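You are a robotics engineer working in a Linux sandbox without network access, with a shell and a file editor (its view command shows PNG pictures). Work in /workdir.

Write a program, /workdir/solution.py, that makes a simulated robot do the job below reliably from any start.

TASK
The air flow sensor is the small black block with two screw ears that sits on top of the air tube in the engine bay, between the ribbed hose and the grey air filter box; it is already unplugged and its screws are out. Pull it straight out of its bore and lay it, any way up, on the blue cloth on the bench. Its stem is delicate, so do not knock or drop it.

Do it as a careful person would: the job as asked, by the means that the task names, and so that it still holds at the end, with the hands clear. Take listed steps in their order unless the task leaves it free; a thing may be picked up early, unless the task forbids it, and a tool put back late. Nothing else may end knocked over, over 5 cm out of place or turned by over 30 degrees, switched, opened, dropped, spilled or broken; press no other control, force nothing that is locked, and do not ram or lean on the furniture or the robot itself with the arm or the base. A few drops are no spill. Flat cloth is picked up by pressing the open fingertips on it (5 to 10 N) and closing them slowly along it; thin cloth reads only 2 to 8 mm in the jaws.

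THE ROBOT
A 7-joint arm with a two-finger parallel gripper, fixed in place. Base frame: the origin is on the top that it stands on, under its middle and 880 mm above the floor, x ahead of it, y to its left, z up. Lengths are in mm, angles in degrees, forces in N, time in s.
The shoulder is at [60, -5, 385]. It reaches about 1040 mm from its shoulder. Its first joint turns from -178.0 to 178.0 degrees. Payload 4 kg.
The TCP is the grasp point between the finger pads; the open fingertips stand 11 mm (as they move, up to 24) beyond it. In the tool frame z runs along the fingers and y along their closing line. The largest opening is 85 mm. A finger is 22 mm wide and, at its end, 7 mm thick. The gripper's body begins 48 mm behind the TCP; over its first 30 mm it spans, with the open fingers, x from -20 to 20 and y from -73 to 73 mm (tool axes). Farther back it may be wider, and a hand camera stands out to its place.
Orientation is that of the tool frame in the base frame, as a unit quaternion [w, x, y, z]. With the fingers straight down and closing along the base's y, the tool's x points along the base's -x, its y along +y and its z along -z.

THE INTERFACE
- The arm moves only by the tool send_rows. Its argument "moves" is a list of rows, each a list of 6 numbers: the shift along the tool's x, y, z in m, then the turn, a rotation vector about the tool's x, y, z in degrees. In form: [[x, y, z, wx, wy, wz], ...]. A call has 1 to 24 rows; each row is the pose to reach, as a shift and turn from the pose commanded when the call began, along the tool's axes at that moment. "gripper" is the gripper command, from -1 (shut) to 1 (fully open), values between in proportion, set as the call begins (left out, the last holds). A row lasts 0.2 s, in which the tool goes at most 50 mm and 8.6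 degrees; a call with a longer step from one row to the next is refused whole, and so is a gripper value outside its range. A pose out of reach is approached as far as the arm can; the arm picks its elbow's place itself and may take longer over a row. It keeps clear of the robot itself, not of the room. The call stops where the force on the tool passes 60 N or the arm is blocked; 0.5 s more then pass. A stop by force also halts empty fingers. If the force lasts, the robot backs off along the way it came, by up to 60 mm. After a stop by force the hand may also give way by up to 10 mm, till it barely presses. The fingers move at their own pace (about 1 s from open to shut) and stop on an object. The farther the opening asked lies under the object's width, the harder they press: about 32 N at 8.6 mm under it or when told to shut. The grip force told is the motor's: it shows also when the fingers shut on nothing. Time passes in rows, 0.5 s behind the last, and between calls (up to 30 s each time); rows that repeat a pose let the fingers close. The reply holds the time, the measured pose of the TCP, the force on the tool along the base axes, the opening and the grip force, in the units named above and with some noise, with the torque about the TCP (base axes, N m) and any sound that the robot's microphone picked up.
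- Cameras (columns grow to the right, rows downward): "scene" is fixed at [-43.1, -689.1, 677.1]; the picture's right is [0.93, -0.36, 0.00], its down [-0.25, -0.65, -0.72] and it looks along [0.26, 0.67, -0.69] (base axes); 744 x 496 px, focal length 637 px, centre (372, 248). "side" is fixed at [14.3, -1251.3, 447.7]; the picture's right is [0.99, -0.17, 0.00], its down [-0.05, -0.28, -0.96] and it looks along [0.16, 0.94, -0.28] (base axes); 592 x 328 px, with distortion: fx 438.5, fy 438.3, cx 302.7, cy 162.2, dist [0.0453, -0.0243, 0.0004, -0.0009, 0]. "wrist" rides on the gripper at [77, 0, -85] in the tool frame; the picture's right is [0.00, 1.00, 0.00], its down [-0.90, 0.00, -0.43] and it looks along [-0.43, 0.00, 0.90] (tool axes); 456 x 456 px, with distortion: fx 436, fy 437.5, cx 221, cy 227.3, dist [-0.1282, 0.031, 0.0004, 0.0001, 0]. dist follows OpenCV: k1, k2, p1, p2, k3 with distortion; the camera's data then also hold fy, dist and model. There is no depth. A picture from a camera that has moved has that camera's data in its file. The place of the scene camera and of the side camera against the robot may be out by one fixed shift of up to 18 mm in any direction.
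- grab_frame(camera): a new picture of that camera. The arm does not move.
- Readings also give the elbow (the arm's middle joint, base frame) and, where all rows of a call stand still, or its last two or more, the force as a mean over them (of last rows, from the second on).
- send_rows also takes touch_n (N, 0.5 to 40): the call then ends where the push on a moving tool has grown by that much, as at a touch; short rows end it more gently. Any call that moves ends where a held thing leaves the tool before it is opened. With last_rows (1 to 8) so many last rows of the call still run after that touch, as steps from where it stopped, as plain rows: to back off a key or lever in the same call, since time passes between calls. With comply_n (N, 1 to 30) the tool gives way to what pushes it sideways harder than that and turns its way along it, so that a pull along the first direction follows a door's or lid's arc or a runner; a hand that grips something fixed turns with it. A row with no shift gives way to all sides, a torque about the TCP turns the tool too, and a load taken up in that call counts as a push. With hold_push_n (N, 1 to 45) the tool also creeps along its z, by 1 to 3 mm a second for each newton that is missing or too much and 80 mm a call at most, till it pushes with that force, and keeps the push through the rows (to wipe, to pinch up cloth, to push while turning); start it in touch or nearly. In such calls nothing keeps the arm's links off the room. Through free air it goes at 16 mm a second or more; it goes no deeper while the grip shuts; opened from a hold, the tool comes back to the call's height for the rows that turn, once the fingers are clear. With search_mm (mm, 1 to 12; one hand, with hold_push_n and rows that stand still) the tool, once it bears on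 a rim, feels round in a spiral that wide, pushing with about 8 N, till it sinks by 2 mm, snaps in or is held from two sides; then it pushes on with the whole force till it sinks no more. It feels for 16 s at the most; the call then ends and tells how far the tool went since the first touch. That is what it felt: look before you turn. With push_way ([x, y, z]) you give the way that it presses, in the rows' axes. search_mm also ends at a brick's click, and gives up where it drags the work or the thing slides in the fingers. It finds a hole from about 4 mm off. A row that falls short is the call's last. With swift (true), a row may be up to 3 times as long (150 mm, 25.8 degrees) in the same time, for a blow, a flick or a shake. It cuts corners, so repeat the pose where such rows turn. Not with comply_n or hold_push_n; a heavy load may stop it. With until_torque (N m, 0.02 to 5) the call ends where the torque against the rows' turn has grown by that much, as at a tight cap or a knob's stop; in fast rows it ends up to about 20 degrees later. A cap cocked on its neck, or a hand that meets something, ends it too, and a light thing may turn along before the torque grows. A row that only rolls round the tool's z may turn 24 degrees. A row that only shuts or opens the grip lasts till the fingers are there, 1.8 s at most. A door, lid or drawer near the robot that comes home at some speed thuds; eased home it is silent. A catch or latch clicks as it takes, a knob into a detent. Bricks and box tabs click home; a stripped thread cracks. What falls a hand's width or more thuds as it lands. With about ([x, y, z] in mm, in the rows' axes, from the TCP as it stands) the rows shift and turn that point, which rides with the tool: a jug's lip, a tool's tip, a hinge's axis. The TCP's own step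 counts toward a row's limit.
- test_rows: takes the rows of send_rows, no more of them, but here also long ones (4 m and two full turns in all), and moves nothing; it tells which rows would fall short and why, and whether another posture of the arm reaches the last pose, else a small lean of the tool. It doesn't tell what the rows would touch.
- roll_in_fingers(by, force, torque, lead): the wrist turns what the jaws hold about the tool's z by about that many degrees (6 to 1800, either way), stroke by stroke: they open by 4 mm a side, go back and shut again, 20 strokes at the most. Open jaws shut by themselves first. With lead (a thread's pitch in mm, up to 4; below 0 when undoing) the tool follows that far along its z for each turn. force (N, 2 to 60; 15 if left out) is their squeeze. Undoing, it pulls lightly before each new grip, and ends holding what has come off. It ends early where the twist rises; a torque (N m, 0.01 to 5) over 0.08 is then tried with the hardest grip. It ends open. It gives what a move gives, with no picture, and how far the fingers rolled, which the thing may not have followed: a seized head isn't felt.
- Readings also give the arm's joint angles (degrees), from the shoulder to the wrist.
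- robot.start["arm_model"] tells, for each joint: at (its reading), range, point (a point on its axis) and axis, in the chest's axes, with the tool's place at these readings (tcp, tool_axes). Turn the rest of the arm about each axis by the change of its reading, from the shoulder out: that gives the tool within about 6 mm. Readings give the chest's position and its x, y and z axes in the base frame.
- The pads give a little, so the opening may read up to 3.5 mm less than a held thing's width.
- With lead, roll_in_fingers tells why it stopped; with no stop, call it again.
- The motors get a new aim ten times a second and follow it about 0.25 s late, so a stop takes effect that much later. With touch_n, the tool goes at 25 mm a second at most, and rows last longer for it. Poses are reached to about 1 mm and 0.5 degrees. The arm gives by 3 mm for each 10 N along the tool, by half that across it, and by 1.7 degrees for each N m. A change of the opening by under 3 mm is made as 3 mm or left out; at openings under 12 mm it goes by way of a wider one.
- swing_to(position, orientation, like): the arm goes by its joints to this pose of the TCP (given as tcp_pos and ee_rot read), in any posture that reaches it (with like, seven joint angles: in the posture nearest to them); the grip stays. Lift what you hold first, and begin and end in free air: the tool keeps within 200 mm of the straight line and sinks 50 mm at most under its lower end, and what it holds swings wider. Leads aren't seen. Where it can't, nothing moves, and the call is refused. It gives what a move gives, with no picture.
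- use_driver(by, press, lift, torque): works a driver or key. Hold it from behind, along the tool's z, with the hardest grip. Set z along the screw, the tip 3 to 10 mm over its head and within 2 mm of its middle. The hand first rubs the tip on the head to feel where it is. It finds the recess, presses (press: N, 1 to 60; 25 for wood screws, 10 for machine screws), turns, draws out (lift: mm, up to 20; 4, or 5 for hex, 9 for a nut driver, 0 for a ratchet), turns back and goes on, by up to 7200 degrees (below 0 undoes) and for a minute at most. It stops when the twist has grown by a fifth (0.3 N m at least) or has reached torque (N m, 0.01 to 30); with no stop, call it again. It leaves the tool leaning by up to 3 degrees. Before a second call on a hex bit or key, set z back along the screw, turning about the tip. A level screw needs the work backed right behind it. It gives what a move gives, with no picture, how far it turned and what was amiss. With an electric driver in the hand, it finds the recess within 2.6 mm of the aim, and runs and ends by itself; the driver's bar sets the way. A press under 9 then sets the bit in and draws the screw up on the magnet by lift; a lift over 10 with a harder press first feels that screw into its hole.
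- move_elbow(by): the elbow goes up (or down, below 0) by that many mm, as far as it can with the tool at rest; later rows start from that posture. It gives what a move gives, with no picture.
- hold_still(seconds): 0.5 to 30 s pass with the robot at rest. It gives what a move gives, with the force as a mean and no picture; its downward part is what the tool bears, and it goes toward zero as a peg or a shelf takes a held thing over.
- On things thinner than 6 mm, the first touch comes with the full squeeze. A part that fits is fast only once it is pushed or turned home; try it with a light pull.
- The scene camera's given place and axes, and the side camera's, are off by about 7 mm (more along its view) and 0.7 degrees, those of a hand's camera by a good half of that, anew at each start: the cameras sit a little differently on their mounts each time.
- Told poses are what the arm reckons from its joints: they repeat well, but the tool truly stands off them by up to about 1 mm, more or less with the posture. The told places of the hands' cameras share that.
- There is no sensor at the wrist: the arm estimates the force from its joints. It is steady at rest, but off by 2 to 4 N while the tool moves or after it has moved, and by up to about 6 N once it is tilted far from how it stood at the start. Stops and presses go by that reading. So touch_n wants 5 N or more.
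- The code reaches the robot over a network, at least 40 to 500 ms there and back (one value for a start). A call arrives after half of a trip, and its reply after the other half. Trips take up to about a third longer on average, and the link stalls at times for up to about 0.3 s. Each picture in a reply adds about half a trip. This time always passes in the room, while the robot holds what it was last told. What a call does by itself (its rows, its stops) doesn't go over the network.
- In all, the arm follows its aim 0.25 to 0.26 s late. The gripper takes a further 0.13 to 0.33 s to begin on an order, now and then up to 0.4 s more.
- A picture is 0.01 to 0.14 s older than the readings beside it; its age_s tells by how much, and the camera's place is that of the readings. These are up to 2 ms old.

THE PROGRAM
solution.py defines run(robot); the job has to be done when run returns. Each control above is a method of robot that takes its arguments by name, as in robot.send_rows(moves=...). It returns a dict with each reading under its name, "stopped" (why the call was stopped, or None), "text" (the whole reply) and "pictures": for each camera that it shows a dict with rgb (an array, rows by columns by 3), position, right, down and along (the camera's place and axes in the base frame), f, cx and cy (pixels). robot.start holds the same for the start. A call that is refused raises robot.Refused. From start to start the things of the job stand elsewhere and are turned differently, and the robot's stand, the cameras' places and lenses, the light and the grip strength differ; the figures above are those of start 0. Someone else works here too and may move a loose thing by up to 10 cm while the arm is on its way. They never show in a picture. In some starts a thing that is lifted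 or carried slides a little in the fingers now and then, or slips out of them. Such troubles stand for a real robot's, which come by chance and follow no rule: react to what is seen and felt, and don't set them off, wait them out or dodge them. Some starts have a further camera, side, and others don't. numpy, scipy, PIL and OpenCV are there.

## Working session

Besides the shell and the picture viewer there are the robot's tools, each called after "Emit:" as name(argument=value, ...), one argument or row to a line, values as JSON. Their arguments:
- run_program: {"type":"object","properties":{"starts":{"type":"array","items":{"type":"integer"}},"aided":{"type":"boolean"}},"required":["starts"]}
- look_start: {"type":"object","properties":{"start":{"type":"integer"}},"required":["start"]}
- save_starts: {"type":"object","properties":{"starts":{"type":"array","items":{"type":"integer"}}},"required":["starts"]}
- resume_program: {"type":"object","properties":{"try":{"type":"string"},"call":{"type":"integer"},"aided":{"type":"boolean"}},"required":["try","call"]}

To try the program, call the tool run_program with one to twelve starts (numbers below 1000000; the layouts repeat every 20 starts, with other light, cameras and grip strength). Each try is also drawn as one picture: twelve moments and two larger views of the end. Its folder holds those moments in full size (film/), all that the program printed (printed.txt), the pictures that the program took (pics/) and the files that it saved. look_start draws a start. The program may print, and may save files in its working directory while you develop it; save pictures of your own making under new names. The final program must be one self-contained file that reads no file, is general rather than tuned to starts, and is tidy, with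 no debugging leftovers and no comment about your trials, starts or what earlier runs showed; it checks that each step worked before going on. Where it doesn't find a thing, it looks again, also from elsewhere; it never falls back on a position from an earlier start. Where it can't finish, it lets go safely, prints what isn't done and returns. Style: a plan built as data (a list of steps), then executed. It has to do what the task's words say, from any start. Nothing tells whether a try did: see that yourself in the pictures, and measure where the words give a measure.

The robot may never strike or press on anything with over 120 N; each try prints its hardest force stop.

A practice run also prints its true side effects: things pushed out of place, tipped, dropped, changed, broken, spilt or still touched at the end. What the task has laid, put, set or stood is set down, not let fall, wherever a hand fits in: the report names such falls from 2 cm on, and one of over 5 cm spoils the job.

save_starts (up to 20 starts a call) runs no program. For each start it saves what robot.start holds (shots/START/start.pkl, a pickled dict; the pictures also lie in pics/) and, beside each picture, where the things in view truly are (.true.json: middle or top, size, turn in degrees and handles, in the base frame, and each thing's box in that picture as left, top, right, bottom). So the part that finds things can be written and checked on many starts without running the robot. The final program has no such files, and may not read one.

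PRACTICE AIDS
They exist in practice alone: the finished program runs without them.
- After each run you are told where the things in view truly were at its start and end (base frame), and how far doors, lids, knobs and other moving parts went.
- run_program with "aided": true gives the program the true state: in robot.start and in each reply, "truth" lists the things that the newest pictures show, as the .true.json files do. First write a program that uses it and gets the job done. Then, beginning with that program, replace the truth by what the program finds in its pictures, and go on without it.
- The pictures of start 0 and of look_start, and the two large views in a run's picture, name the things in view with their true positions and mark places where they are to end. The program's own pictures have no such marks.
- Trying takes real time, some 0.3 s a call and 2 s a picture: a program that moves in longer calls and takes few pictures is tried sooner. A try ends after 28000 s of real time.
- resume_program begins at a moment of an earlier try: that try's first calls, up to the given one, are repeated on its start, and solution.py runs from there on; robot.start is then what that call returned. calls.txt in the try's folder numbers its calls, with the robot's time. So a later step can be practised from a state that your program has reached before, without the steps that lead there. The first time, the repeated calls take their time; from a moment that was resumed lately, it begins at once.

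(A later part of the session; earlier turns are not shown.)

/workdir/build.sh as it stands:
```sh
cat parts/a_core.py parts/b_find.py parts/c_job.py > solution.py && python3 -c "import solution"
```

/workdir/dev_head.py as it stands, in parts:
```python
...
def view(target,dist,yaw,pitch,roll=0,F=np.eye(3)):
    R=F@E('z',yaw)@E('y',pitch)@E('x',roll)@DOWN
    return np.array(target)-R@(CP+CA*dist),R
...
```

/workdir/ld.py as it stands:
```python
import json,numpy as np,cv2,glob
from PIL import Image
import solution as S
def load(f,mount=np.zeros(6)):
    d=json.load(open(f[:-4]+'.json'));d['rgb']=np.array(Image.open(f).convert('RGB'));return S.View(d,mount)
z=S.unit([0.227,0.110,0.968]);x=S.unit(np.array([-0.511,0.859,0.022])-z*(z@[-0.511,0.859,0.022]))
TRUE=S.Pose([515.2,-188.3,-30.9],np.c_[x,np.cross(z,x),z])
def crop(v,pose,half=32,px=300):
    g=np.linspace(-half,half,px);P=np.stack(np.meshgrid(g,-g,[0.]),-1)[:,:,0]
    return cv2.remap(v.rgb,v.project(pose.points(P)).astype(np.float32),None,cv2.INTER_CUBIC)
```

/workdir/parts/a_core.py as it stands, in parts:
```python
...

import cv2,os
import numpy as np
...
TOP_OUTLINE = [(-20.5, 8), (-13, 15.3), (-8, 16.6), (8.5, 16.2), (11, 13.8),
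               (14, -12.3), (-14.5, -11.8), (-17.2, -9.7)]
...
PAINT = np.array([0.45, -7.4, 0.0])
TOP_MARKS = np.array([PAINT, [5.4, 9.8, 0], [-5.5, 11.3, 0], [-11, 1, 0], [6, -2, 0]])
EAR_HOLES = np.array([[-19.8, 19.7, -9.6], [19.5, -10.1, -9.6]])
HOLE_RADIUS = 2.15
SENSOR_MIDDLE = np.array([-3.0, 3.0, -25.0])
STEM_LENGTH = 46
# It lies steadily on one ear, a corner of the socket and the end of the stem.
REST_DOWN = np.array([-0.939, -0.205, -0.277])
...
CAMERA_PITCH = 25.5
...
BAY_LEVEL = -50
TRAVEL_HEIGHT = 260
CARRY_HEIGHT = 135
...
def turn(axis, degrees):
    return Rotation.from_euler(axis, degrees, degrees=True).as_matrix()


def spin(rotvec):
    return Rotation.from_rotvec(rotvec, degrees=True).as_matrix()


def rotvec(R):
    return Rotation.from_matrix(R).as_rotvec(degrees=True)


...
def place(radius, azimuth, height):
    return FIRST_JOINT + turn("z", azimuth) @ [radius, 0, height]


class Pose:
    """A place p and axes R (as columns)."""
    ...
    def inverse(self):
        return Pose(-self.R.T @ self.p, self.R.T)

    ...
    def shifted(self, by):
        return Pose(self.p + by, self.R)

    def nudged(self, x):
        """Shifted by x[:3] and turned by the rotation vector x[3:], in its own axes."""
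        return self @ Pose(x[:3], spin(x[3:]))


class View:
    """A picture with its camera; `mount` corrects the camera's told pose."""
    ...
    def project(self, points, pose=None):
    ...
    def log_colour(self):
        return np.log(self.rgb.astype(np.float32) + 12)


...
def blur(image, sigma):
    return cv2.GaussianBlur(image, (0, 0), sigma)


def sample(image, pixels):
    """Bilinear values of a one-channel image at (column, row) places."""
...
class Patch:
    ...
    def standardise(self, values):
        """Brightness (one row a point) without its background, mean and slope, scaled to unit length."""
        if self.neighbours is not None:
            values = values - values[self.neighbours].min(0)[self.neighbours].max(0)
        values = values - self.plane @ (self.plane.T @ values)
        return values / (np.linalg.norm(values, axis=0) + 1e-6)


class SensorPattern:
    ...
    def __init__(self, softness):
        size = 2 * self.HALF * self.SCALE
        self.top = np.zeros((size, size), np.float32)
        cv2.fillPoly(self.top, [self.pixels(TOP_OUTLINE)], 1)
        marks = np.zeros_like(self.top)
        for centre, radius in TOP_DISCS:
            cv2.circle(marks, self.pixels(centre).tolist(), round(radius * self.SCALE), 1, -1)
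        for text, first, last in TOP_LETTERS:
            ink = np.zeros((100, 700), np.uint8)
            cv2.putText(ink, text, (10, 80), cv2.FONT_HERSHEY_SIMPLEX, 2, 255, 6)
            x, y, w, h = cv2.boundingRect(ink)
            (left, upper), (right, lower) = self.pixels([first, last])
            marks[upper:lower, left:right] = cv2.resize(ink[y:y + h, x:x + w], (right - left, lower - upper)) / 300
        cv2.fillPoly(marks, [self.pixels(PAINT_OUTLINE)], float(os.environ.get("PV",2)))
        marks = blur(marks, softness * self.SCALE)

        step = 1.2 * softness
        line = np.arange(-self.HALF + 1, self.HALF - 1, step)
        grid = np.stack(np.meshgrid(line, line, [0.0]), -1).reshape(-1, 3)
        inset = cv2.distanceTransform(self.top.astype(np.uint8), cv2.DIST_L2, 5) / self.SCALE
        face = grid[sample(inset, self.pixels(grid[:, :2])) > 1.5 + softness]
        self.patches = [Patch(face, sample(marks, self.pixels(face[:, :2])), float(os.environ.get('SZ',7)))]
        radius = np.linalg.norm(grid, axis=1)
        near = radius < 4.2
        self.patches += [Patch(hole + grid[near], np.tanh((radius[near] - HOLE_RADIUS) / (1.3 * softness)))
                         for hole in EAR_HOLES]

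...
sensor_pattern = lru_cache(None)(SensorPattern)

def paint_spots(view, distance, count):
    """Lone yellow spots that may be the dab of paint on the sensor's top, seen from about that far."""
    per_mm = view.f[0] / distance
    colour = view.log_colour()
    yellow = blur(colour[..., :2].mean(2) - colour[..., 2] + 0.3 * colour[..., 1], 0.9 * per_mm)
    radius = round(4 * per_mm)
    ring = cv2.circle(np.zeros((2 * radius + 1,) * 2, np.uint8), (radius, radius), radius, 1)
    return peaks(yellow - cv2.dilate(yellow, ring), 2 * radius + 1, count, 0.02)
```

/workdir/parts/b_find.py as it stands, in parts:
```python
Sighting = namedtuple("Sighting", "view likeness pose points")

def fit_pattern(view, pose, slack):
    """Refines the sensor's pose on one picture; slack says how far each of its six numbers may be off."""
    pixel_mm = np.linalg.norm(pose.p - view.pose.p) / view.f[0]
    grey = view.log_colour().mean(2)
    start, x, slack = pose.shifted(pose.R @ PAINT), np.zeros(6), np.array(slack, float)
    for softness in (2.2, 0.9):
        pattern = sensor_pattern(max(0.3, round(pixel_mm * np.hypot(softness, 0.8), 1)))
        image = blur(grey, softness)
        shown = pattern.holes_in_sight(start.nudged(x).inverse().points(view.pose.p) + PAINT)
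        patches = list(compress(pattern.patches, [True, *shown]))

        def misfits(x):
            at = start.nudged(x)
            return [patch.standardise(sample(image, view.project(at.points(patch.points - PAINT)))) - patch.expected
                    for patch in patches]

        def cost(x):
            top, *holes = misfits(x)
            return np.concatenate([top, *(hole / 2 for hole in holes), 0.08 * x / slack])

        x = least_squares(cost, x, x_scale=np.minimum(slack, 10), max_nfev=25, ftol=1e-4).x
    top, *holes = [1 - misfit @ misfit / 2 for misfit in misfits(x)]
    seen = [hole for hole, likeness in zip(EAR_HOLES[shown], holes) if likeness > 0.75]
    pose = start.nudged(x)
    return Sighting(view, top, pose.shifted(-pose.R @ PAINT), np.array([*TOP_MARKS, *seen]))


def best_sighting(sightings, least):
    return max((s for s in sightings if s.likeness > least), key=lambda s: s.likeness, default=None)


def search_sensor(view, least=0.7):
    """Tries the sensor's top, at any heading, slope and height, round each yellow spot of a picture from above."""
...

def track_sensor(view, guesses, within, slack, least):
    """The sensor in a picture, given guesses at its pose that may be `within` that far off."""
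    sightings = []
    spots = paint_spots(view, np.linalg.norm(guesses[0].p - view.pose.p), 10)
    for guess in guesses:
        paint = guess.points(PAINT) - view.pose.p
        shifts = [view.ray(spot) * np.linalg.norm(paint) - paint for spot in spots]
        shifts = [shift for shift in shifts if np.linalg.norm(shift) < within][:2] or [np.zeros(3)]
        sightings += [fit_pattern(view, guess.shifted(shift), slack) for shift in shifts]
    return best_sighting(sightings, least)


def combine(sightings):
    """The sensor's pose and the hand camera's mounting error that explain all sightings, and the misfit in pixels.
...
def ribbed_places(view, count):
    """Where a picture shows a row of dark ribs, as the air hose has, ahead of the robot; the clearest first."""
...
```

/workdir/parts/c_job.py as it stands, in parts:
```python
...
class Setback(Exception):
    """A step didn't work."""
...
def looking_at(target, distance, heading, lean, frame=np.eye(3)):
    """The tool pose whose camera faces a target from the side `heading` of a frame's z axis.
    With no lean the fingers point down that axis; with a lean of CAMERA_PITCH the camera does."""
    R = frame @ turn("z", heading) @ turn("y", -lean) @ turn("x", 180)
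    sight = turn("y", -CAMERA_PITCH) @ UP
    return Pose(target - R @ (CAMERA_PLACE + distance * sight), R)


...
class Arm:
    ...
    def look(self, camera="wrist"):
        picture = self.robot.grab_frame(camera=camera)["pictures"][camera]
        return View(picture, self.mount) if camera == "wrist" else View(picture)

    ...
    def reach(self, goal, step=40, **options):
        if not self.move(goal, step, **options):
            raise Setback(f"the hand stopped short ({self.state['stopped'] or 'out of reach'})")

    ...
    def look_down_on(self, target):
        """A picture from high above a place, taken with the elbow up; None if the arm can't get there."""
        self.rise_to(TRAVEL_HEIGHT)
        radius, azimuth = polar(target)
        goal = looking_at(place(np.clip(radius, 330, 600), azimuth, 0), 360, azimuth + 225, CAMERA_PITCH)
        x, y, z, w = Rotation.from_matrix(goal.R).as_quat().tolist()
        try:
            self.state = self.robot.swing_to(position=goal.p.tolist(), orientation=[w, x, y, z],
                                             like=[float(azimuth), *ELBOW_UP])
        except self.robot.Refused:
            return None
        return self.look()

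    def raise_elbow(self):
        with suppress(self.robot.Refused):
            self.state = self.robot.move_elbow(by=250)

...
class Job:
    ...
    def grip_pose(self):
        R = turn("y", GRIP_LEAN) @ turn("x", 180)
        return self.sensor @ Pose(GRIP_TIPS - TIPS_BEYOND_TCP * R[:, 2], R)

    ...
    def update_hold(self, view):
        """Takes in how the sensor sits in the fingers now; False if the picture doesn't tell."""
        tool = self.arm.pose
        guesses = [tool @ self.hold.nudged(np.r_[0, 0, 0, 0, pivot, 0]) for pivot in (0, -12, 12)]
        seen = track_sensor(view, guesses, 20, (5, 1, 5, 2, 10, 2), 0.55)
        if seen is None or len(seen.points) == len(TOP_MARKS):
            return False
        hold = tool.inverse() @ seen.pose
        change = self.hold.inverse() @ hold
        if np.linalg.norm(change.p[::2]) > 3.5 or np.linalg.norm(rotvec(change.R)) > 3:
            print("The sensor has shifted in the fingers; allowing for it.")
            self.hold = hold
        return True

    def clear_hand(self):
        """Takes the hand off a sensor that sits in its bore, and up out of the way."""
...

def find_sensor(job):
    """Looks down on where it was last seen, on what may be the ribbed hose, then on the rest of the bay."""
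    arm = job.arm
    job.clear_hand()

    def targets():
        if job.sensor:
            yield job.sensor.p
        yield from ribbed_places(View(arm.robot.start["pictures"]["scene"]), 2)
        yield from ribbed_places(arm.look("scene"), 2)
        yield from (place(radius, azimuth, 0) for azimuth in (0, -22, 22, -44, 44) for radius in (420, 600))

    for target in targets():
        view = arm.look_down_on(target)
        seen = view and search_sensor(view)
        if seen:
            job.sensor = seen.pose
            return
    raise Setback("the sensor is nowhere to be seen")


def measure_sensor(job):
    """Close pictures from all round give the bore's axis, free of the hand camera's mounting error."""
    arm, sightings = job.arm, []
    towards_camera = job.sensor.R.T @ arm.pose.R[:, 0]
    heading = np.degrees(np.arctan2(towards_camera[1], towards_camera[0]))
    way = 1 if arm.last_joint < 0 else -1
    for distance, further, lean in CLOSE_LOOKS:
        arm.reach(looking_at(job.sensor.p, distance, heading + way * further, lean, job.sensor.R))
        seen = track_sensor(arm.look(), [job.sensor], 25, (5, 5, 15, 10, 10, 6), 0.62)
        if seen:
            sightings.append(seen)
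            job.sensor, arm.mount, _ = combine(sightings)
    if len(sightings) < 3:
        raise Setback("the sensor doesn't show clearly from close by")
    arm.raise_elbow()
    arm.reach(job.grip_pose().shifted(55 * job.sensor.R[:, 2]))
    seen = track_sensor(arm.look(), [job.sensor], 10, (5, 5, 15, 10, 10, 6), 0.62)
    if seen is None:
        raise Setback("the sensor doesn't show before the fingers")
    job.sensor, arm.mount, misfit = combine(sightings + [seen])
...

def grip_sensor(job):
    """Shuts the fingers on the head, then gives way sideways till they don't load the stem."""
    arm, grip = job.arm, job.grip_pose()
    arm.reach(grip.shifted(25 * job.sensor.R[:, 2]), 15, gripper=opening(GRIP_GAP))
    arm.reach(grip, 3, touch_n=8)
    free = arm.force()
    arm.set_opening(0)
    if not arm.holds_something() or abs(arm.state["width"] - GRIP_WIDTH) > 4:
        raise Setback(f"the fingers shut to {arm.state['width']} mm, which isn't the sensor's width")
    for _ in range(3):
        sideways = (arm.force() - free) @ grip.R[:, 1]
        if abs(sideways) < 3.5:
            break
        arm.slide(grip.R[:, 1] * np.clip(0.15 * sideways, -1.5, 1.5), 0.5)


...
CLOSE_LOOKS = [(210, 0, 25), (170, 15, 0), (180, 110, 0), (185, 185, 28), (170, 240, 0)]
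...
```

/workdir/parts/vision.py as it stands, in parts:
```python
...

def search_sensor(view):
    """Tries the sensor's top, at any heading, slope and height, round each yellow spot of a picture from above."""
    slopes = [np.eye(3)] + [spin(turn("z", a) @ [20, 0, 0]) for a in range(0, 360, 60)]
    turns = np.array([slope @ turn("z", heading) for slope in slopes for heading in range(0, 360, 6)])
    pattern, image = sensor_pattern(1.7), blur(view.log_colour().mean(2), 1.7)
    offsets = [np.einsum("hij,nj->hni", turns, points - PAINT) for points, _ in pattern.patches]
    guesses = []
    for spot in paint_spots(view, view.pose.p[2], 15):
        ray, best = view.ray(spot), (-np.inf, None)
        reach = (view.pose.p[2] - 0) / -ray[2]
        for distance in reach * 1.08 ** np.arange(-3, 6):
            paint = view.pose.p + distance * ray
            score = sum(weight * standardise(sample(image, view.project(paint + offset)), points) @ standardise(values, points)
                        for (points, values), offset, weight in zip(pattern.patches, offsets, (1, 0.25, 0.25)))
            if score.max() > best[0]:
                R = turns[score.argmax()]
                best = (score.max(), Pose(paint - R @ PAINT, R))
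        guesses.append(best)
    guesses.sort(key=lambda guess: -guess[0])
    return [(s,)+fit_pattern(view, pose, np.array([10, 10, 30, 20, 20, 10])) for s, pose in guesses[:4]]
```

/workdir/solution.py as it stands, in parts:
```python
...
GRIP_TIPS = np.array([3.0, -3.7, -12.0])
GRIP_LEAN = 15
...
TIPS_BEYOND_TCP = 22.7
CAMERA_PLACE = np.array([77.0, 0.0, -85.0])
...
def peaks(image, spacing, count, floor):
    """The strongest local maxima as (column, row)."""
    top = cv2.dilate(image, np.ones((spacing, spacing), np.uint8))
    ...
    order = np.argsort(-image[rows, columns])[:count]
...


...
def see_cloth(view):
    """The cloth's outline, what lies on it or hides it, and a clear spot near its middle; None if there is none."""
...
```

```bash
cd /workdir && python3 - <<'E'
s=open('parts/a_core.py').read()
s=s.replace("import cv2,os","import cv2").replace('float(os.environ.get("PV",2))','2').replace("float(os.environ.get('SZ',7))","9")
s=s.replace("HOLE_RADIUS = 2.15\n","""HOLE_RADIUS = 2.15
EAR_OUTLINES = [[(-4, 18), (-17.6, 24.5), (-22, 24.5), (-24.9, 21.1), (-24.1, 16.7)],
                [(17.5, -15), (22.1, -14.7), (24.7, -11.2), (23.7, -6.8), (15, 4)]]
""")
s=s.replace('''def paint_spots(''','''def outline_pieces():
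    """The edges of the sensor's top and ears, as the two ends of short pieces."""
    lines = [[(*xy, 0) for xy in TOP_OUTLINE + TOP_OUTLINE[:1]]]
    lines += [[(*xy, hole[2]) for xy in outline] for outline, hole in zip(EAR_OUTLINES, EAR_HOLES)]
    chains = [np.linspace(a, b, int(np.linalg.norm(np.subtract(a, b)) / 2.5) + 2)
              for line in lines for a, b in zip(line, line[1:])]
    return np.concatenate([[chain[:-1], chain[1:]] for chain in chains], 1)


def edge_ways(grey):
    """The cosine and sine of twice the direction of the edge at each pixel; near zero where there is none."""
    dy, dx = np.gradient(blur(grey, 0.8))
    strength = blur(dx * dx + dy * dy, 1.2) + 0.01 ** 2
    return blur(dy * dy - dx * dx, 1.2) / strength, blur(-2 * dx * dy, 1.2) / strength


def paint_spots(''')
open('parts/a_core.py','w').write(s)

s=open('parts/b_find.py').read()
a=s.index("def best_sighting");b=s.index("def track_sensor")
s=s[:a]+'''def search_sensor(view):
    """Tries the sensor's marks, holes and outline, at any heading, slope and height,
    round each yellow spot of a picture from above; None if nothing is much like it."""
    slopes = [np.eye(3)] + [spin(turn("z", way) @ [20, 0, 0]) for way in range(0, 360, 60)]
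    turns = np.array([slope @ turn("z", heading) for slope in slopes for heading in range(0, 360, 6)])
    height, grey = view.pose.p[2] - BAY_LEVEL, view.log_colour().mean(2)
    patches, image, (cosine, sine) = sensor_pattern(1.7).patches, blur(grey, 1.7), edge_ways(grey)
    pieces, *turned = [np.einsum("hij,...j->...hi", turns, points - PAINT)
                       for points in [outline_pieces(), *(patch.points for patch in patches)]]

    def best_at(paint):
        top, *holes = [patch.expected @ patch.standardise(sample(image, view.project(paint + offsets)))
                       for patch, offsets in zip(patches, turned)]
        a, b = view.project(paint + pieces)
        way = 2 * np.arctan2((b - a)[..., 1], (b - a)[..., 0])
        outline = (np.cos(way) * sample(cosine, (a + b) / 2) + np.sin(way) * sample(sine, (a + b) / 2)).mean(0)
        scores = 0.26 * top + 0.11 * sum(holes) + 0.52 * outline
        R = turns[scores.argmax()]
        return Sighting(view, scores.max(), Pose(paint - R @ PAINT, R), TOP_MARKS)

    rays = [view.ray(spot) for spot in paint_spots(view, height, 12)]
    guess = best_sighting([best_at(view.pose.p + ray * height / -ray[2] * 1.08 ** step)
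                           for ray in rays for step in range(-4, 4)], 0.52)
    if guess is None:
        return None
    return best_sighting([fit_pattern(view, guess.pose, (10, 10, 30, 20, 20, 10))], 0.85) or guess


def agree(one, other):
    """Whether two sightings, from different places, show the sensor in the same pose."""
    change = one.pose.inverse() @ other.pose
    apart = np.linalg.norm(one.view.pose.p - other.view.pose.p) > 40
    return apart and np.linalg.norm(change.p) < 50 and np.linalg.norm(rotvec(change.R)) < 30


'''+s[b:]
s=s.replace('''def fit_pattern(''','''def best_sighting(sightings, least):
    return max((s for s in sightings if s.likeness > least), key=lambda s: s.likeness, default=None)


def fit_pattern(''')
open('parts/b_find.py','w').write(s)
E
sh build.sh
cat > t11.py <<'E'
import os;os.environ['OMP_NUM_THREADS']=os.environ['OPENBLAS_NUM_THREADS']='1'
from ld import *
import time
cv2.setNumThreads(1)
np.set_printoptions(precision=2,suppress=True,linewidth=200)
from multiprocessing import Pool
def err(p):
    e=TRUE.inverse()@p;return [np.linalg.norm(e.p).round(),np.linalg.norm(S.rotvec(e.R)).round()]
def job(run):
    V=[load(f) for f in sorted(glob.glob(run+'/pics/*wrist.png'))[1:]]
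    far=[v for v in V if v.pose.p[2]>300 and v.pose.R[2,2]<-0.8]
    close=[v for v in V if np.linalg.norm(v.pose.p-TRUE.p)<260]
    out=[]
    for v in far:
        t=time.time();g=S.search_sensor(v);t=time.time()-t
        if not g: out.append(None);continue
        r=[g.likeness,*err(g.pose)]
        if close:
            pose=g.pose;ss=[]
            for c in close:
                s=S.track_sensor(c,[pose],25,(5,5,15,10,10,6),0.7)
                if s: ss.append(s);pose,m,mis=S.combine(ss)
            e=TRUE.inverse()@pose
            r+=[len(ss),np.linalg.norm(e.p),np.linalg.norm(S.rotvec(e.R)),mis if ss else 9]
        out.append(np.array(r))
    false=[S.track_sensor(c,[TRUE.nudged(np.r_[0,0,0,0,0,a])],25,(5,5,15,10,10,6),-1).likeness for c in close[:3] for a in (60,180)]
    return run,out,false,t
if __name__=='__main__':
    R=Pool().map(job,sorted(glob.glob('runs/014*')+glob.glob('runs/01[01]*')))
    ok=[]
    for run,out,false,t in R:
        if '014_' in run or '1015' in run or any(o is None or o[0]<0.85 for o in out): print(run[5:],*out)
        else: ok+=out
    print(np.min(ok,0),np.max(ok,0),t);print('false',np.sort(sum([r[2] for r in R],[]))[::-1][:8])
E
python3 t11.py
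```

```text
011_start1015 [ 0.66 18.    6.  ] None [ 0.64 18.    6.  ] [ 0.63 19.    6.  ] [ 0.68 17.    6.  ] None [ 0.64 16.    6.  ] None
014_start1015 [ 0.66 17.    6.    4.    1.46  0.72  0.14] [ 0.66 17.    6.    4.    1.46  0.72  0.14] [ 0.68 17.    6.    4.    1.49  0.61  0.14]
014_start126 [ 0.86 15.    2.    6.    0.92  0.56  0.18] [ 0.91 10.    1.    6.    0.89  0.51  0.18] [ 0.91 15.    1.    6.    0.88  0.48  0.18]
014_start130 None [0.9  5.   2.   4.   1.19 0.9  0.16] [0.92 7.   1.   4.   1.19 0.89 0.16]
[0.87 3.   0.   6.   0.61 0.14 0.1 ] [ 0.93 18.    2.    6.    1.79  0.54  0.17] 1.3154914379119873
false [0.56 0.51 0.49 0.49 0.48 0.45 0.45 0.45]
```

```bash
cd /workdir && cat > t14.py <<'E'
import os;os.environ['OMP_NUM_THREADS']=os.environ['OPENBLAS_NUM_THREADS']='1'
from ld import *
from solution import *
cv2.setNumThreads(1)
np.set_printoptions(precision=2,suppress=True,linewidth=200)
from multiprocessing import Pool
R=turn("y",GRIP_LEAN)@turn("x",180);HOLD=Pose(GRIP_TIPS-TIPS_BEYOND_TCP*R[:,2],R).inverse()
c,s=np.cos(np.radians(25.5)),np.sin(np.radians(25.5))
CAM=Pose(CAMERA_PLACE,np.array([[0,1,0],[-c,0,-s],[-s,0,c]]).T)
def job(run):
    fs=sorted(glob.glob(run+'/pics/*wrist.png'));V=[load(f) for f in fs[1:]]
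    ss=[track_sensor(v,[TRUE],25,(5,5,15,10,10,6),0.7) for v in V if np.linalg.norm(v.pose.p-TRUE.p)<260]
    _,mount,_=combine([s for s in ss if s]);out=[];rng=np.random.default_rng(len(run))
    for f in fs[-3:-1]:
        v=load(f,mount);tool=v.told@CAM.inverse()
        for k in range(3):
            x=np.zeros(6) if k==0 else np.r_[rng.uniform(-8,8),0,rng.uniform(-8,8),0,rng.uniform(-20,20),0]
            h=HOLD.nudged(x)
            s=track_sensor(v,[tool@h.nudged(np.r_[0,0,0,0,p,0]) for p in (0,-12,12)],20,(5,1,5,2,10,2),-1)
            e=HOLD.inverse()@tool.inverse()@s.pose
            out.append([k,s.likeness,len(s.points),np.linalg.norm(e.p[::2]),np.linalg.norm(rotvec(e.R))])
    return out
runs=[r for r in sorted(glob.glob('runs/01[01]*')) if '1015' not in r and r!='runs/010_start44']
A=np.array(sum(Pool().map(job,runs),[]))
for m in (A[:,0]==0,A[:,0]>0): print(m.sum());print(np.percentile(A[m,1:],[0,5,50,95,100],axis=0).T)
print(A[(A[:,3]>3.5)|(A[:,4]>3)])
E
python3 t14.py
```

```text
40
[[0.74 0.76 0.79 0.82 0.83]
 [6.   6.   6.   6.   6.  ]
 [0.3  0.47 1.56 2.68 3.27]
 [0.1  0.21 0.69 1.39 1.91]]
80
[[0.73 0.76 0.79 0.82 0.83]
 [6.   6.   6.   6.   6.  ]
 [0.14 0.45 1.47 2.66 3.14]
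 [0.14 0.19 0.74 1.59 2.06]]
[]
```

```bash
cd /workdir && python3 - <<'E'
s=open('parts/c_job.py').read()
s=s.replace('''        goal = looking_at(place(np.clip(radius, 330, 600), azimuth, 0), 360, azimuth + 225, CAMERA_PITCH)
''','''        radius = np.clip(radius, 330, 620)
        lean = CAMERA_PITCH - 0.15 * max(0, radius - 450)
        goal = looking_at(place(radius, azimuth, 0), 360, azimuth + 225, lean)
''')
s=s.replace("20, (5, 1, 5, 2, 10, 2), 0.55)","20, (5, 1, 5, 2, 10, 2))")
a=s.index("def find_sensor");b=s.index("def grip_sensor")
s=s[:a]+'''def find_sensor(job):
    """Looks down on where it was last seen, on what may be the ribbed hose, then on the rest of the bay.
    A doubtful sighting has to be borne out from another place."""
    arm, doubtful = job.arm, []
    job.clear_hand()

    def targets():
        if job.sensor:
            yield job.sensor.p
        yield from ribbed_places(View(arm.robot.start["pictures"]["scene"]), 2)
        yield from ribbed_places(arm.look("scene"), 2)
        yield from (place(radius, azimuth, 0) for azimuth in (0, -20, 20, -40, 40) for radius in (420, 600))

    for target in targets():
        for _ in range(2):
            view = arm.look_down_on(target)
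            seen = view and search_sensor(view)
            if not seen:
                break
            if seen.likeness > 0.72 or any(agree(seen, other) for other in doubtful):
                job.sensor = seen.pose
                return
            doubtful.append(seen)
            target = seen.pose.p
    raise Setback("the sensor is nowhere to be seen")


def measure_sensor(job):
    """Close pictures from all round give the bore's axis, free of the hand camera's mounting error."""
    arm, sightings = job.arm, []

    def look_from(pose):
        arm.reach(pose)
        seen = track_sensor(arm.look(), [job.sensor], 25, (5, 5, 15, 10, 10, 6))
        if seen:
            sightings.append(seen)
            job.sensor, arm.mount, misfit = combine(sightings)
            if misfit > 0.8:
                raise Setback("the pictures of the sensor disagree")

    towards_camera = job.sensor.R.T @ arm.pose.R[:, 0]
    heading = np.degrees(np.arctan2(towards_camera[1], towards_camera[0]))
    way = 1 if arm.last_joint < 0 else -1
    for distance, further, lean in CLOSE_LOOKS:
        look_from(looking_at(job.sensor.p, distance, heading + way * further, lean, job.sensor.R))
    if len(sightings) < 3:
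        raise Setback("the sensor doesn't show clearly from close by")
    arm.raise_elbow()
    look_from(job.grip_pose().shifted(55 * job.sensor.R[:, 2]))


'''+s[b:]
open('parts/c_job.py','w').write(s)
s=open('parts/b_find.py').read()
s=s.replace("def track_sensor(view, guesses, within, slack, least):","def track_sensor(view, guesses, within, slack, least=0.66):")
open('parts/b_find.py','w').write(s)
s=open('parts/a_core.py').read()
s=s.replace("TRAVEL_HEIGHT = 260","TRAVEL_HEIGHT = 248")
open('parts/a_core.py','w').write(s)
E
sh build.sh
```

```text
(no output)
```

Emit:
run_program(
  starts=[1015,130,126],
)

```text
start 1015: the program ran to its end; ended at 90 s after 38 calls; force stops 0; side effects: none; picture: runs/015_start1015/film.png
truly, at the start (base frame, mm): air flow sensor middle [509.0, -192.0, -61.0], turned -59.0 degrees; shop cloth middle [40.0, -260.0, 1.0], its own corners [[-69.0, -172.0, 1.0], [-48.0, -369.0, 1.0], [150.0, -349.0, 3.0], [129.0, -150.0, 1.0]], 100% lying open; cross-head screwdriver middle [274.0, -323.0, 13.0], turned -104.0 degrees; spray button middle [625.0, -393.0, 138.0], slid to -0.0 (shut 0.0, open 3.0); sensor cleaner can middle [625.0, -393.0, 37.0], turned -133.0 degrees; pliers middle [193.0, -600.0, 8.0], turned 80.0 degrees; fuse box lid middle [649.0, -388.0, -75.0], turned -90.0 degrees; sensor wiring plug middle [548.0, -130.0, -63.0], turned -79.0 degrees; cross-head screw middle [210.0, -30.0, 23.0], turned -90.0 degrees; sensor wire middle [587.0, -137.0, -81.0]; sensor wire middle [587.0, -136.0, -81.0]
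truly, at the end (base frame, mm): air flow sensor middle [64.0, -267.0, 16.0], turned 147.0 degrees; shop cloth middle [40.0, -259.0, 1.0], its own corners [[-69.0, -171.0, 1.0], [-48.0, -368.0, 1.0], [149.0, -348.0, 3.0], [129.0, -150.0, 1.0]], 100% lying open; cross-head screwdriver middle [274.0, -323.0, 13.0], turned -104.0 degrees
truly, parts that move: spray button slides from 0 (shut) to 3 (open) mm: -0 at the start, -0 to -0 on the way, -0 at the end; plug latch turns from 0 (shut) to 9 (open) degrees: -0 at the start, -0 to -0 on the way, -0 at the end
The sensor lies on the cloth and the hand is clear.

start 130: the program ran to its end; ended at 131 s after 60 calls; force stops 0; side effects: none; picture: runs/015_start130/film.png
truly, at the start (base frame, mm): air flow sensor middle [509.0, -192.0, -61.0], turned -59.0 degrees; shop cloth middle [40.0, -260.0, 1.0], its own corners [[-69.0, -172.0, 1.0], [-48.0, -369.0, 1.0], [150.0, -349.0, 3.0], [129.0, -150.0, 1.0]], 100% lying open; plug latch middle [555.0, -126.0, -59.0], turned to -0.0 degrees (shut 0.0, open 9.0); sensor wiring plug middle [548.0, -130.0, -63.0], turned -79.0 degrees; sensor wire middle [588.0, -135.0, -81.0]; sensor wire middle [587.0, -136.0, -81.0]; sensor wire middle [587.0, -137.0, -81.0]; oil filler cap middle [675.0, 170.0, -30.0], turned -90.0 degrees; spray button middle [625.0, -393.0, 138.0], slid to -0.0 (shut 0.0, open 3.0); steel parts dish middle [210.0, -10.0, 21.0], turned -90.0 degrees; sensor cleaner can middle [625.0, -393.0, 37.0], turned -133.0 degrees
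truly, at the end (base frame, mm): air flow sensor middle [51.0, -270.0, 16.0], turned 145.0 degrees; shop cloth middle [40.0, -260.0, 1.0], its own corners [[-69.0, -172.0, 1.0], [-48.0, -369.0, 1.0], [150.0, -349.0, 3.0], [129.0, -150.0, 1.0]], 100% lying open; cross-head screwdriver middle [219.0, -405.0, 13.0], turned -104.0 degrees
truly, parts that move: plug latch turns from 0 (shut) to 9 (open) degrees: -0 at the start, -0 to -0 on the way, -0 at the end; spray button slides from 0 (shut) to 3 (open) mm: -0 at the start, -0 to -0 on the way, -0 at the end
The sensor lies on the cloth and the hand is clear.

start 126: the program ran to its end; ended at 85 s after 37 calls; force stops 0; side effects: none; picture: runs/015_start126/film.png
truly, at the start (base frame, mm): air flow sensor middle [509.0, -192.0, -61.0], turned -59.0 degrees; shop cloth middle [40.0, -260.0, 1.0], its own corners [[-69.0, -172.0, 1.0], [-48.0, -369.0, 1.0], [150.0, -349.0, 3.0], [129.0, -150.0, 1.0]], 100% lying open; cross-head screwdriver middle [219.0, -377.0, 13.0], turned -104.0 degrees; spray button middle [625.0, -393.0, 138.0], slid to -0.0 (shut 0.0, open 3.0); sensor cleaner can middle [625.0, -393.0, 37.0], turned -133.0 degrees; pliers middle [138.0, -654.0, 8.0], turned 80.0 degrees; steel parts dish middle [210.0, -10.0, 21.0], turned -90.0 degrees; fuse box lid middle [649.0, -388.0, -75.0], turned -90.0 degrees; sensor wiring plug middle [548.0, -130.0, -63.0], turned -79.0 degrees
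truly, at the end (base frame, mm): air flow sensor middle [47.0, -265.0, 16.0], turned 144.0 degrees; shop cloth middle [40.0, -260.0, 1.0], its own corners [[-69.0, -171.0, 1.0], [-48.0, -369.0, 1.0], [150.0, -349.0, 3.0], [129.0, -150.0, 1.0]], 100% lying open; cross-head screwdriver middle [219.0, -377.0, 13.0], turned -104.0 degrees
truly, parts that move: spray button slides from 0 (shut) to 3 (open) mm: -0 at the start, -0 to -0 on the way, -0 at the end; plug latch turns from 0 (shut) to 9 (open) degrees: -0 at the start, -0 to -0 on the way, -0 at the end
The sensor lies on the cloth and the hand is clear.
```

```bash
cd /workdir && cat > t8.py <<'E'
from ld import *
ims=[]
for f in sorted(glob.glob('runs/015_start130/pics/*wrist.png'))[1:11]:
    v=load(f);px=v.project(TRUE.p)
    if v.pose.p[2]<300: continue
    g=S.search_sensor(v);print(f[-13:],v.pose.p.round(),px.round(),g and (round(g.likeness,2),g.pose.p.round()))
    im=cv2.resize(v.rgb,(300,300),interpolation=cv2.INTER_AREA);ims.append(im)
while len(ims)%5: ims.append(ims[0]*0)
Image.fromarray(np.vstack([np.hstack(ims[i:i+5]) for i in range(0,len(ims),5)])).save('pics/m1.png')
E
python3 t8.py; tr '\n' ';' < runs/015_start130/calls.txt | cut -c1-900
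```

```text
004_wrist.png [455. -77. 360.] [ 81. 212.] None
006_wrist.png [ 554. -108.  338.] [178. -38.] None
009_wrist.png [454. -76. 360.] [ 82. 213.] None
012_wrist.png [ 553. -107.  338.] [177. -38.] None
014_wrist.png [480.   0. 360.] [ 50. 110.] None
017_wrist.png [563. -99. 332.] [178. -87.] None
020_wrist.png [ 455. -144.  360.] [149. 266.] None
023_wrist.png [ 500. -263.  333.] [296. 110.] None
027_wrist.png [454. 143. 360.] [ 21. -57.] None
029_wrist.png [567.  80. 332.] [ 111. -232.] None
1 1.2 s send_rows;2 5.9 s swing_to;3 6.0 s grab_frame;4 8.9 s swing_to;5 9.0 s grab_frame;6 10.3 s grab_frame;7 13.1 s swing_to;8 13.2 s grab_frame;9 16.0 s swing_to;10 16.1 s grab_frame;11 18.9 s swing_to;12 19.0 s grab_frame;13 21.8 s swing_to;14 21.9 s grab_frame;15 24.3 s send_rows;16 25.8 s swing_to;17 25.9 s grab_frame;18 28.7 s swing_to;19 28.8 s grab_frame;20 31.2 s send_rows;21 34.5 s swing_to;22 34.6 s grab_frame;23 37.4 s swing_to;24 37.5 s grab_frame;25 39.9 s send_rows;26 42.3 s swing_to;27 42.5 s grab_frame;28 46.8 s send_rows;29 47.0 s grab_frame;30 49.9 s send_rows;31 50.0 s grab_frame;32 55.5 s send_rows;33 55.7 s grab_frame;34 61.5 s send_rows;35 61.7 s grab_frame;36 66.5 s send_rows;37 66.6 s grab_frame;38 69.4 s move_elbow;39 73.2 s send_rows;40 73.3 s grab_frame;41 75.2 s send_rows;42 78.6 s send_rows;43 79.8 s hold_still;44 81.6 s send_rows;45 82.7 s hold_still;46 8
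```

View /workdir/pics/m1.png

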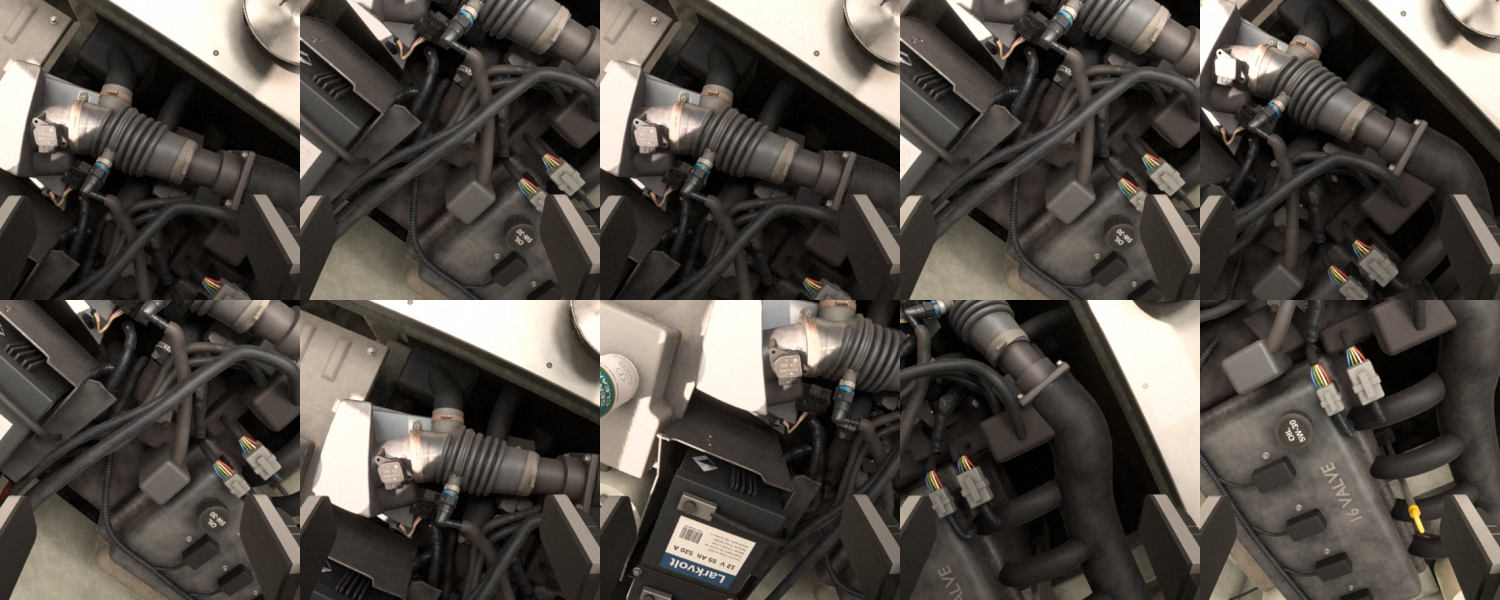

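```bash
cd /workdir && cat > t8.py <<'E'
from ld import *
ims=[]
for f in [f'runs/015_start130/pics/{n:03d}_wrist.png' for n in (4,14,20,23)]+['runs/014_start130/pics/003_wrist.png']:
    v=load(f);tp=v.project(TRUE.points(S.PAINT))
    sp=S.paint_spots(v,v.pose.p[2]+50,200);d=np.linalg.norm(sp-tp,axis=1);k=np.nonzero(d<12)[0]
    s=S.fit_pattern(v,TRUE,(5,5,15,10,10,6))
    print(f[-13:],len(sp),k,d[k].round(),round(s.likeness,2))
    ims.append(crop(v,TRUE,34,260))
Image.fromarray(np.hstack(ims)).save('pics/m1.png')
E
python3 t8.py
```

```text
004_wrist.png 200 [59] [9.] -0.09
014_wrist.png 200 [] [] -0.07
020_wrist.png 200 [14] [8.] 0.02
023_wrist.png 120 [17] [10.] -0.01
003_wrist.png 200 [19] [9.] -0.11
```

View /workdir/pics/m1.png

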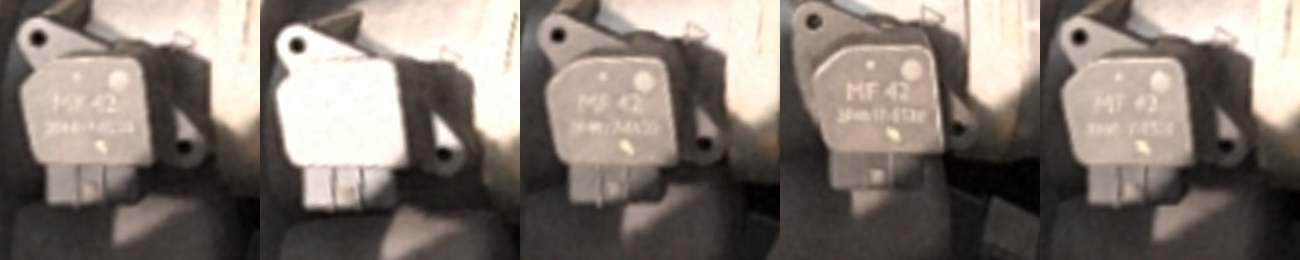

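```bash
cd /workdir && cat > t15.py <<'E'
from ld import *
from solution import *
import itertools
np.set_printoptions(linewidth=220)
V=[]
for f in sorted(glob.glob('runs/01[0145]*/pics/*wrist.png'))+sorted(glob.glob('shots/*/pics/000_wrist.png')):
    if 'runs' in f and '/000_' in f: continue
    v=load(f);px=v.project(TRUE.points(PAINT))
    if v.pose.p[2]<300 or v.pose.R[2,2]>-0.8 or px.min()<25 or px.max()>430 or (px[1]>280 and abs(px[0]-228)>130): continue
    V.append((f,v,px))
def spots(view,off,wb,pen):
    per_mm = view.f[0] / (view.pose.p[2]+50)
    colour = np.log(view.rgb.astype(np.float32)+off)
    yellow = blur(colour[..., :2].mean(2) - colour[..., 2] + wb * colour[..., 1], 0.9 * per_mm)
    radius = round(4 * per_mm)
    ring = cv2.circle(np.zeros((2 * radius + 1,) * 2, np.uint8), (radius, radius), radius, 1)
    hi=cv2.dilate(yellow, ring);lo=cv2.erode(yellow,ring)
    return peaks(yellow - hi - pen*(hi-lo), 2 * radius + 1, 200, 0.0)
print(len(V))
for off,wb,pen in itertools.product((12,60,200),(0.3,0.8),(0,0.3)):
    r=[]
    for f,v,px in V:
        k=np.nonzero(np.linalg.norm(spots(v,off,wb,pen)-px,axis=1)<11.5)[0];r.append(k[0] if len(k) else 99)
    r=np.array(r);sun=np.array(['start130/' in f for f,_,_ in V])
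    print(off,wb,pen,np.sort(r[~sun])[::-1][:14],r[sun])
E
python3 t15.py
```

```text
77
12 0.3 0 [54  4  3  3  3  3  3  2  2  2  2  2  2  2] [19  4  2 59 54 99 14 17  1]
12 0.3 0.3 [49  3  2  2  2  1  1  1  1  1  1  1  1  1] [10  6  3 14 16 99  5  6  0]
12 0.8 0 [99 10  6  5  5  4  4  4  4  3  3  3  3  3] [ 9  6  6 17 27 99 14 19  0]
12 0.8 0.3 [99  5  4  4  3  3  3  3  3  3  3  3  2  2] [ 3  5  5  5  7 99  2  6  0]
60 0.3 0 [39  3  3  2  2  2  2  1  1  1  1  1  1  1] [ 5  2  0  7  9 99  4 13  0]
60 0.3 0.3 [36  2  2  2  1  1  1  1  1  1  1  1  1  1] [ 4  2  0  4  4 99  3  6  0]
60 0.8 0 [184   6   5   4   3   3   2   2   2   2   2   2   2   2] [ 5  3  2  7 10 99  5 14  0]
60 0.8 0.3 [99  3  3  3  2  2  2  2  2  2  2  2  2  2] [ 3  3  2  4  5 99  2  6  0]
200 0.3 0 [32  3  3  2  2  1  1  1  1  1  1  1  1  1] [ 4  0  0  4  6 93  4  7  0]
200 0.3 0.3 [28  2  2  2  1  1  1  1  1  1  1  1  1  1] [ 3  1  0  3  3 99  3  3  0]
200 0.8 0 [145   4   4   3   3   3   3   2   2   2   2   2   2   2] [ 3  1  1  6  8 99  4 10  0]
200 0.8 0.3 [99  3  3  3  3  2  2  2  2  1  1  1  1  1] [ 2  1  2  3  4 99  2  5  0]
```

```bash
cd /workdir && python3 - <<'E'
s=open('parts/a_core.py').read()
a=s.index("def paint_spots")
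s=s[:a]+'''def paint_spots(view, distance, count):
    """Yellow spots on an even ground that may be the dab of paint on the sensor's top, seen from about that far."""
    per_mm = view.f[0] / distance
    yellow = blur(view.rgb @ np.float32([0.5, 0.8, -1]), 0.9 * per_mm)
    radius = round(4 * per_mm)
    ring = cv2.circle(np.zeros((2 * radius + 1,) * 2, np.uint8), (radius, radius), radius, 1)
    most, least = cv2.dilate(yellow, ring), cv2.erode(yellow, ring)
    return peaks(yellow - most - 0.3 * (most - least), 2 * radius + 1, count, 0)


'''
open('parts/a_core.py','w').write(s)
E
sh build.sh; sed -i "s/glob.glob('runs\/014\*')+/glob.glob('runs\/01[45]*')+/; s/if '014_' in run or/if '014_' in run or '015_' in run or/" t11.py; python3 t11.py; python3 t14.py
```

```text
011_start1015 [ 0.66 18.    6.  ] None [ 0.64 18.    6.  ] [ 0.63 19.    6.  ] [ 0.68 17.    6.  ] None [ 0.64 16.    6.  ] None
014_start1015 [ 0.66 17.    6.    4.    1.45  0.72  0.14] [ 0.66 17.    6.    4.    1.45  0.72  0.14] [ 0.68 17.    6.    4.    1.49  0.61  0.14]
014_start126 [ 0.86 15.    2.    6.    0.89  0.46  0.19] [ 0.91 10.    1.    6.    0.89  0.48  0.18] [ 0.91 15.    1.    6.    0.88  0.46  0.18]
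014_start130 [0.87 9.   2.   4.   1.19 0.89 0.16] [0.9  5.   2.   4.   1.19 0.9  0.16] [0.92 7.   1.   4.   1.19 0.89 0.16]
015_start1015 [ 0.69 18.    6.    3.    1.36  0.76  0.19] [ 0.65 17.    6.    3.    1.36  0.76  0.19]
015_start126 [ 0.91 20.    3.    6.    0.87  0.54  0.17]
015_start130 [ 0.73 22.    6.    4.    1.4   1.08  0.19] None [ 0.71 22.    6.    4.    1.4   1.08  0.19] None None None [0.87 9.   2.   4.   1.39 1.11 0.19] [0.88 8.   3.   4.   1.38 1.12 0.19] None None [0.9  5.   1.   4.   1.39 1.11 0.19]
[0.87 3.   0.   6.   0.61 0.14 0.11] [ 0.93 18.    2.    6.    1.79  0.54  0.17] 1.1705265045166016
false [0.56 0.55 0.51 0.51 0.49 0.49 0.48 0.48]
40
[[0.74 0.76 0.79 0.82 0.83]
 [6.   6.   6.   6.   6.  ]
 [0.29 0.42 1.57 2.68 3.27]
 [0.13 0.21 0.68 1.32 2.03]]
80
[[0.73 0.76 0.79 0.82 0.83]
 [6.   6.   6.   6.   6.  ]
 [0.09 0.42 1.47 2.67 3.14]
 [0.13 0.2  0.74 1.61 2.08]]
[]
```

```bash
cd /workdir && cat > t16.py <<'E'
from ld import *
from solution import *
import pickle
np.set_printoptions(precision=0,suppress=True)
g=np.linspace(-85,85,30);P=np.stack(np.meshgrid(g,g,[1.]),-1).reshape(-1,3)@turn('z',6).T+[40,-260,0]
rows=[]
for s in sorted(int(x.split('/')[1]) for x in glob.glob('shots/*')):
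    st=pickle.load(open(f'shots/{s}/start.pkl','rb'));v=View(st['pictures']['scene'])
    px=v.project(P);red=sample(v.rgb[...,0].astype(float),px);c=see_cloth(v)
    w=st['pictures']['wrist']['rgb'].astype(np.float32);gr=w.mean(2)
    sharp=np.percentile(abs(gr-blur(gr,1)),99.5)/np.percentile(abs(gr-blur(gr,3)),99.5)
    fing=w[330:400,0:25].mean((0,1))
    rows.append((s,np.percentile(red,80),np.linalg.norm(c.spot-[40,-260,1]) if c else 999,sharp,fing.mean(),fing[2]/fing[0],np.median(abs(gr-blur(gr,1)))))
A=np.array(rows)
for name,k,sg in (('sun',1,-1),('clotherr',2,-1),('blur',3,1),('dark',4,1),('warm',5,1),('cold',5,-1),('grain',6,-1)):
    print(name,[(int(r[0]),round(float(r[k]),2)) for r in A[np.argsort(sg*A[:,k])[:6]]])
E
python3 t16.py
```

```text
sun [(7340, 199.55), (3, 156.64), (2017, 148.89), (1015, 147.78), (7343, 147.06), (2001, 140.13)]
clotherr [(2036, 42.06), (136, 41.88), (12, 40.79), (2023, 38.95), (2006, 36.4), (139, 34.93)]
blur [(2023, 0.28), (7344, 0.29), (7356, 0.31), (2008, 0.31), (19, 0.32), (126, 0.32)]
dark [(120, 25.38), (126, 25.81), (127, 30.36), (19, 31.25), (2029, 32.93), (2007, 33.33)]
warm [(130, 0.8), (7345, 0.86), (2016, 0.87), (13, 0.88), (0, 0.89), (2022, 0.89)]
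cold [(129, 1.2), (2012, 1.13), (2023, 1.13), (7352, 1.11), (1015, 1.11), (2031, 1.1)]
grain [(2024, 1.69), (7357, 1.66), (7341, 1.65), (18, 1.63), (7350, 1.57), (7347, 1.56)]
```

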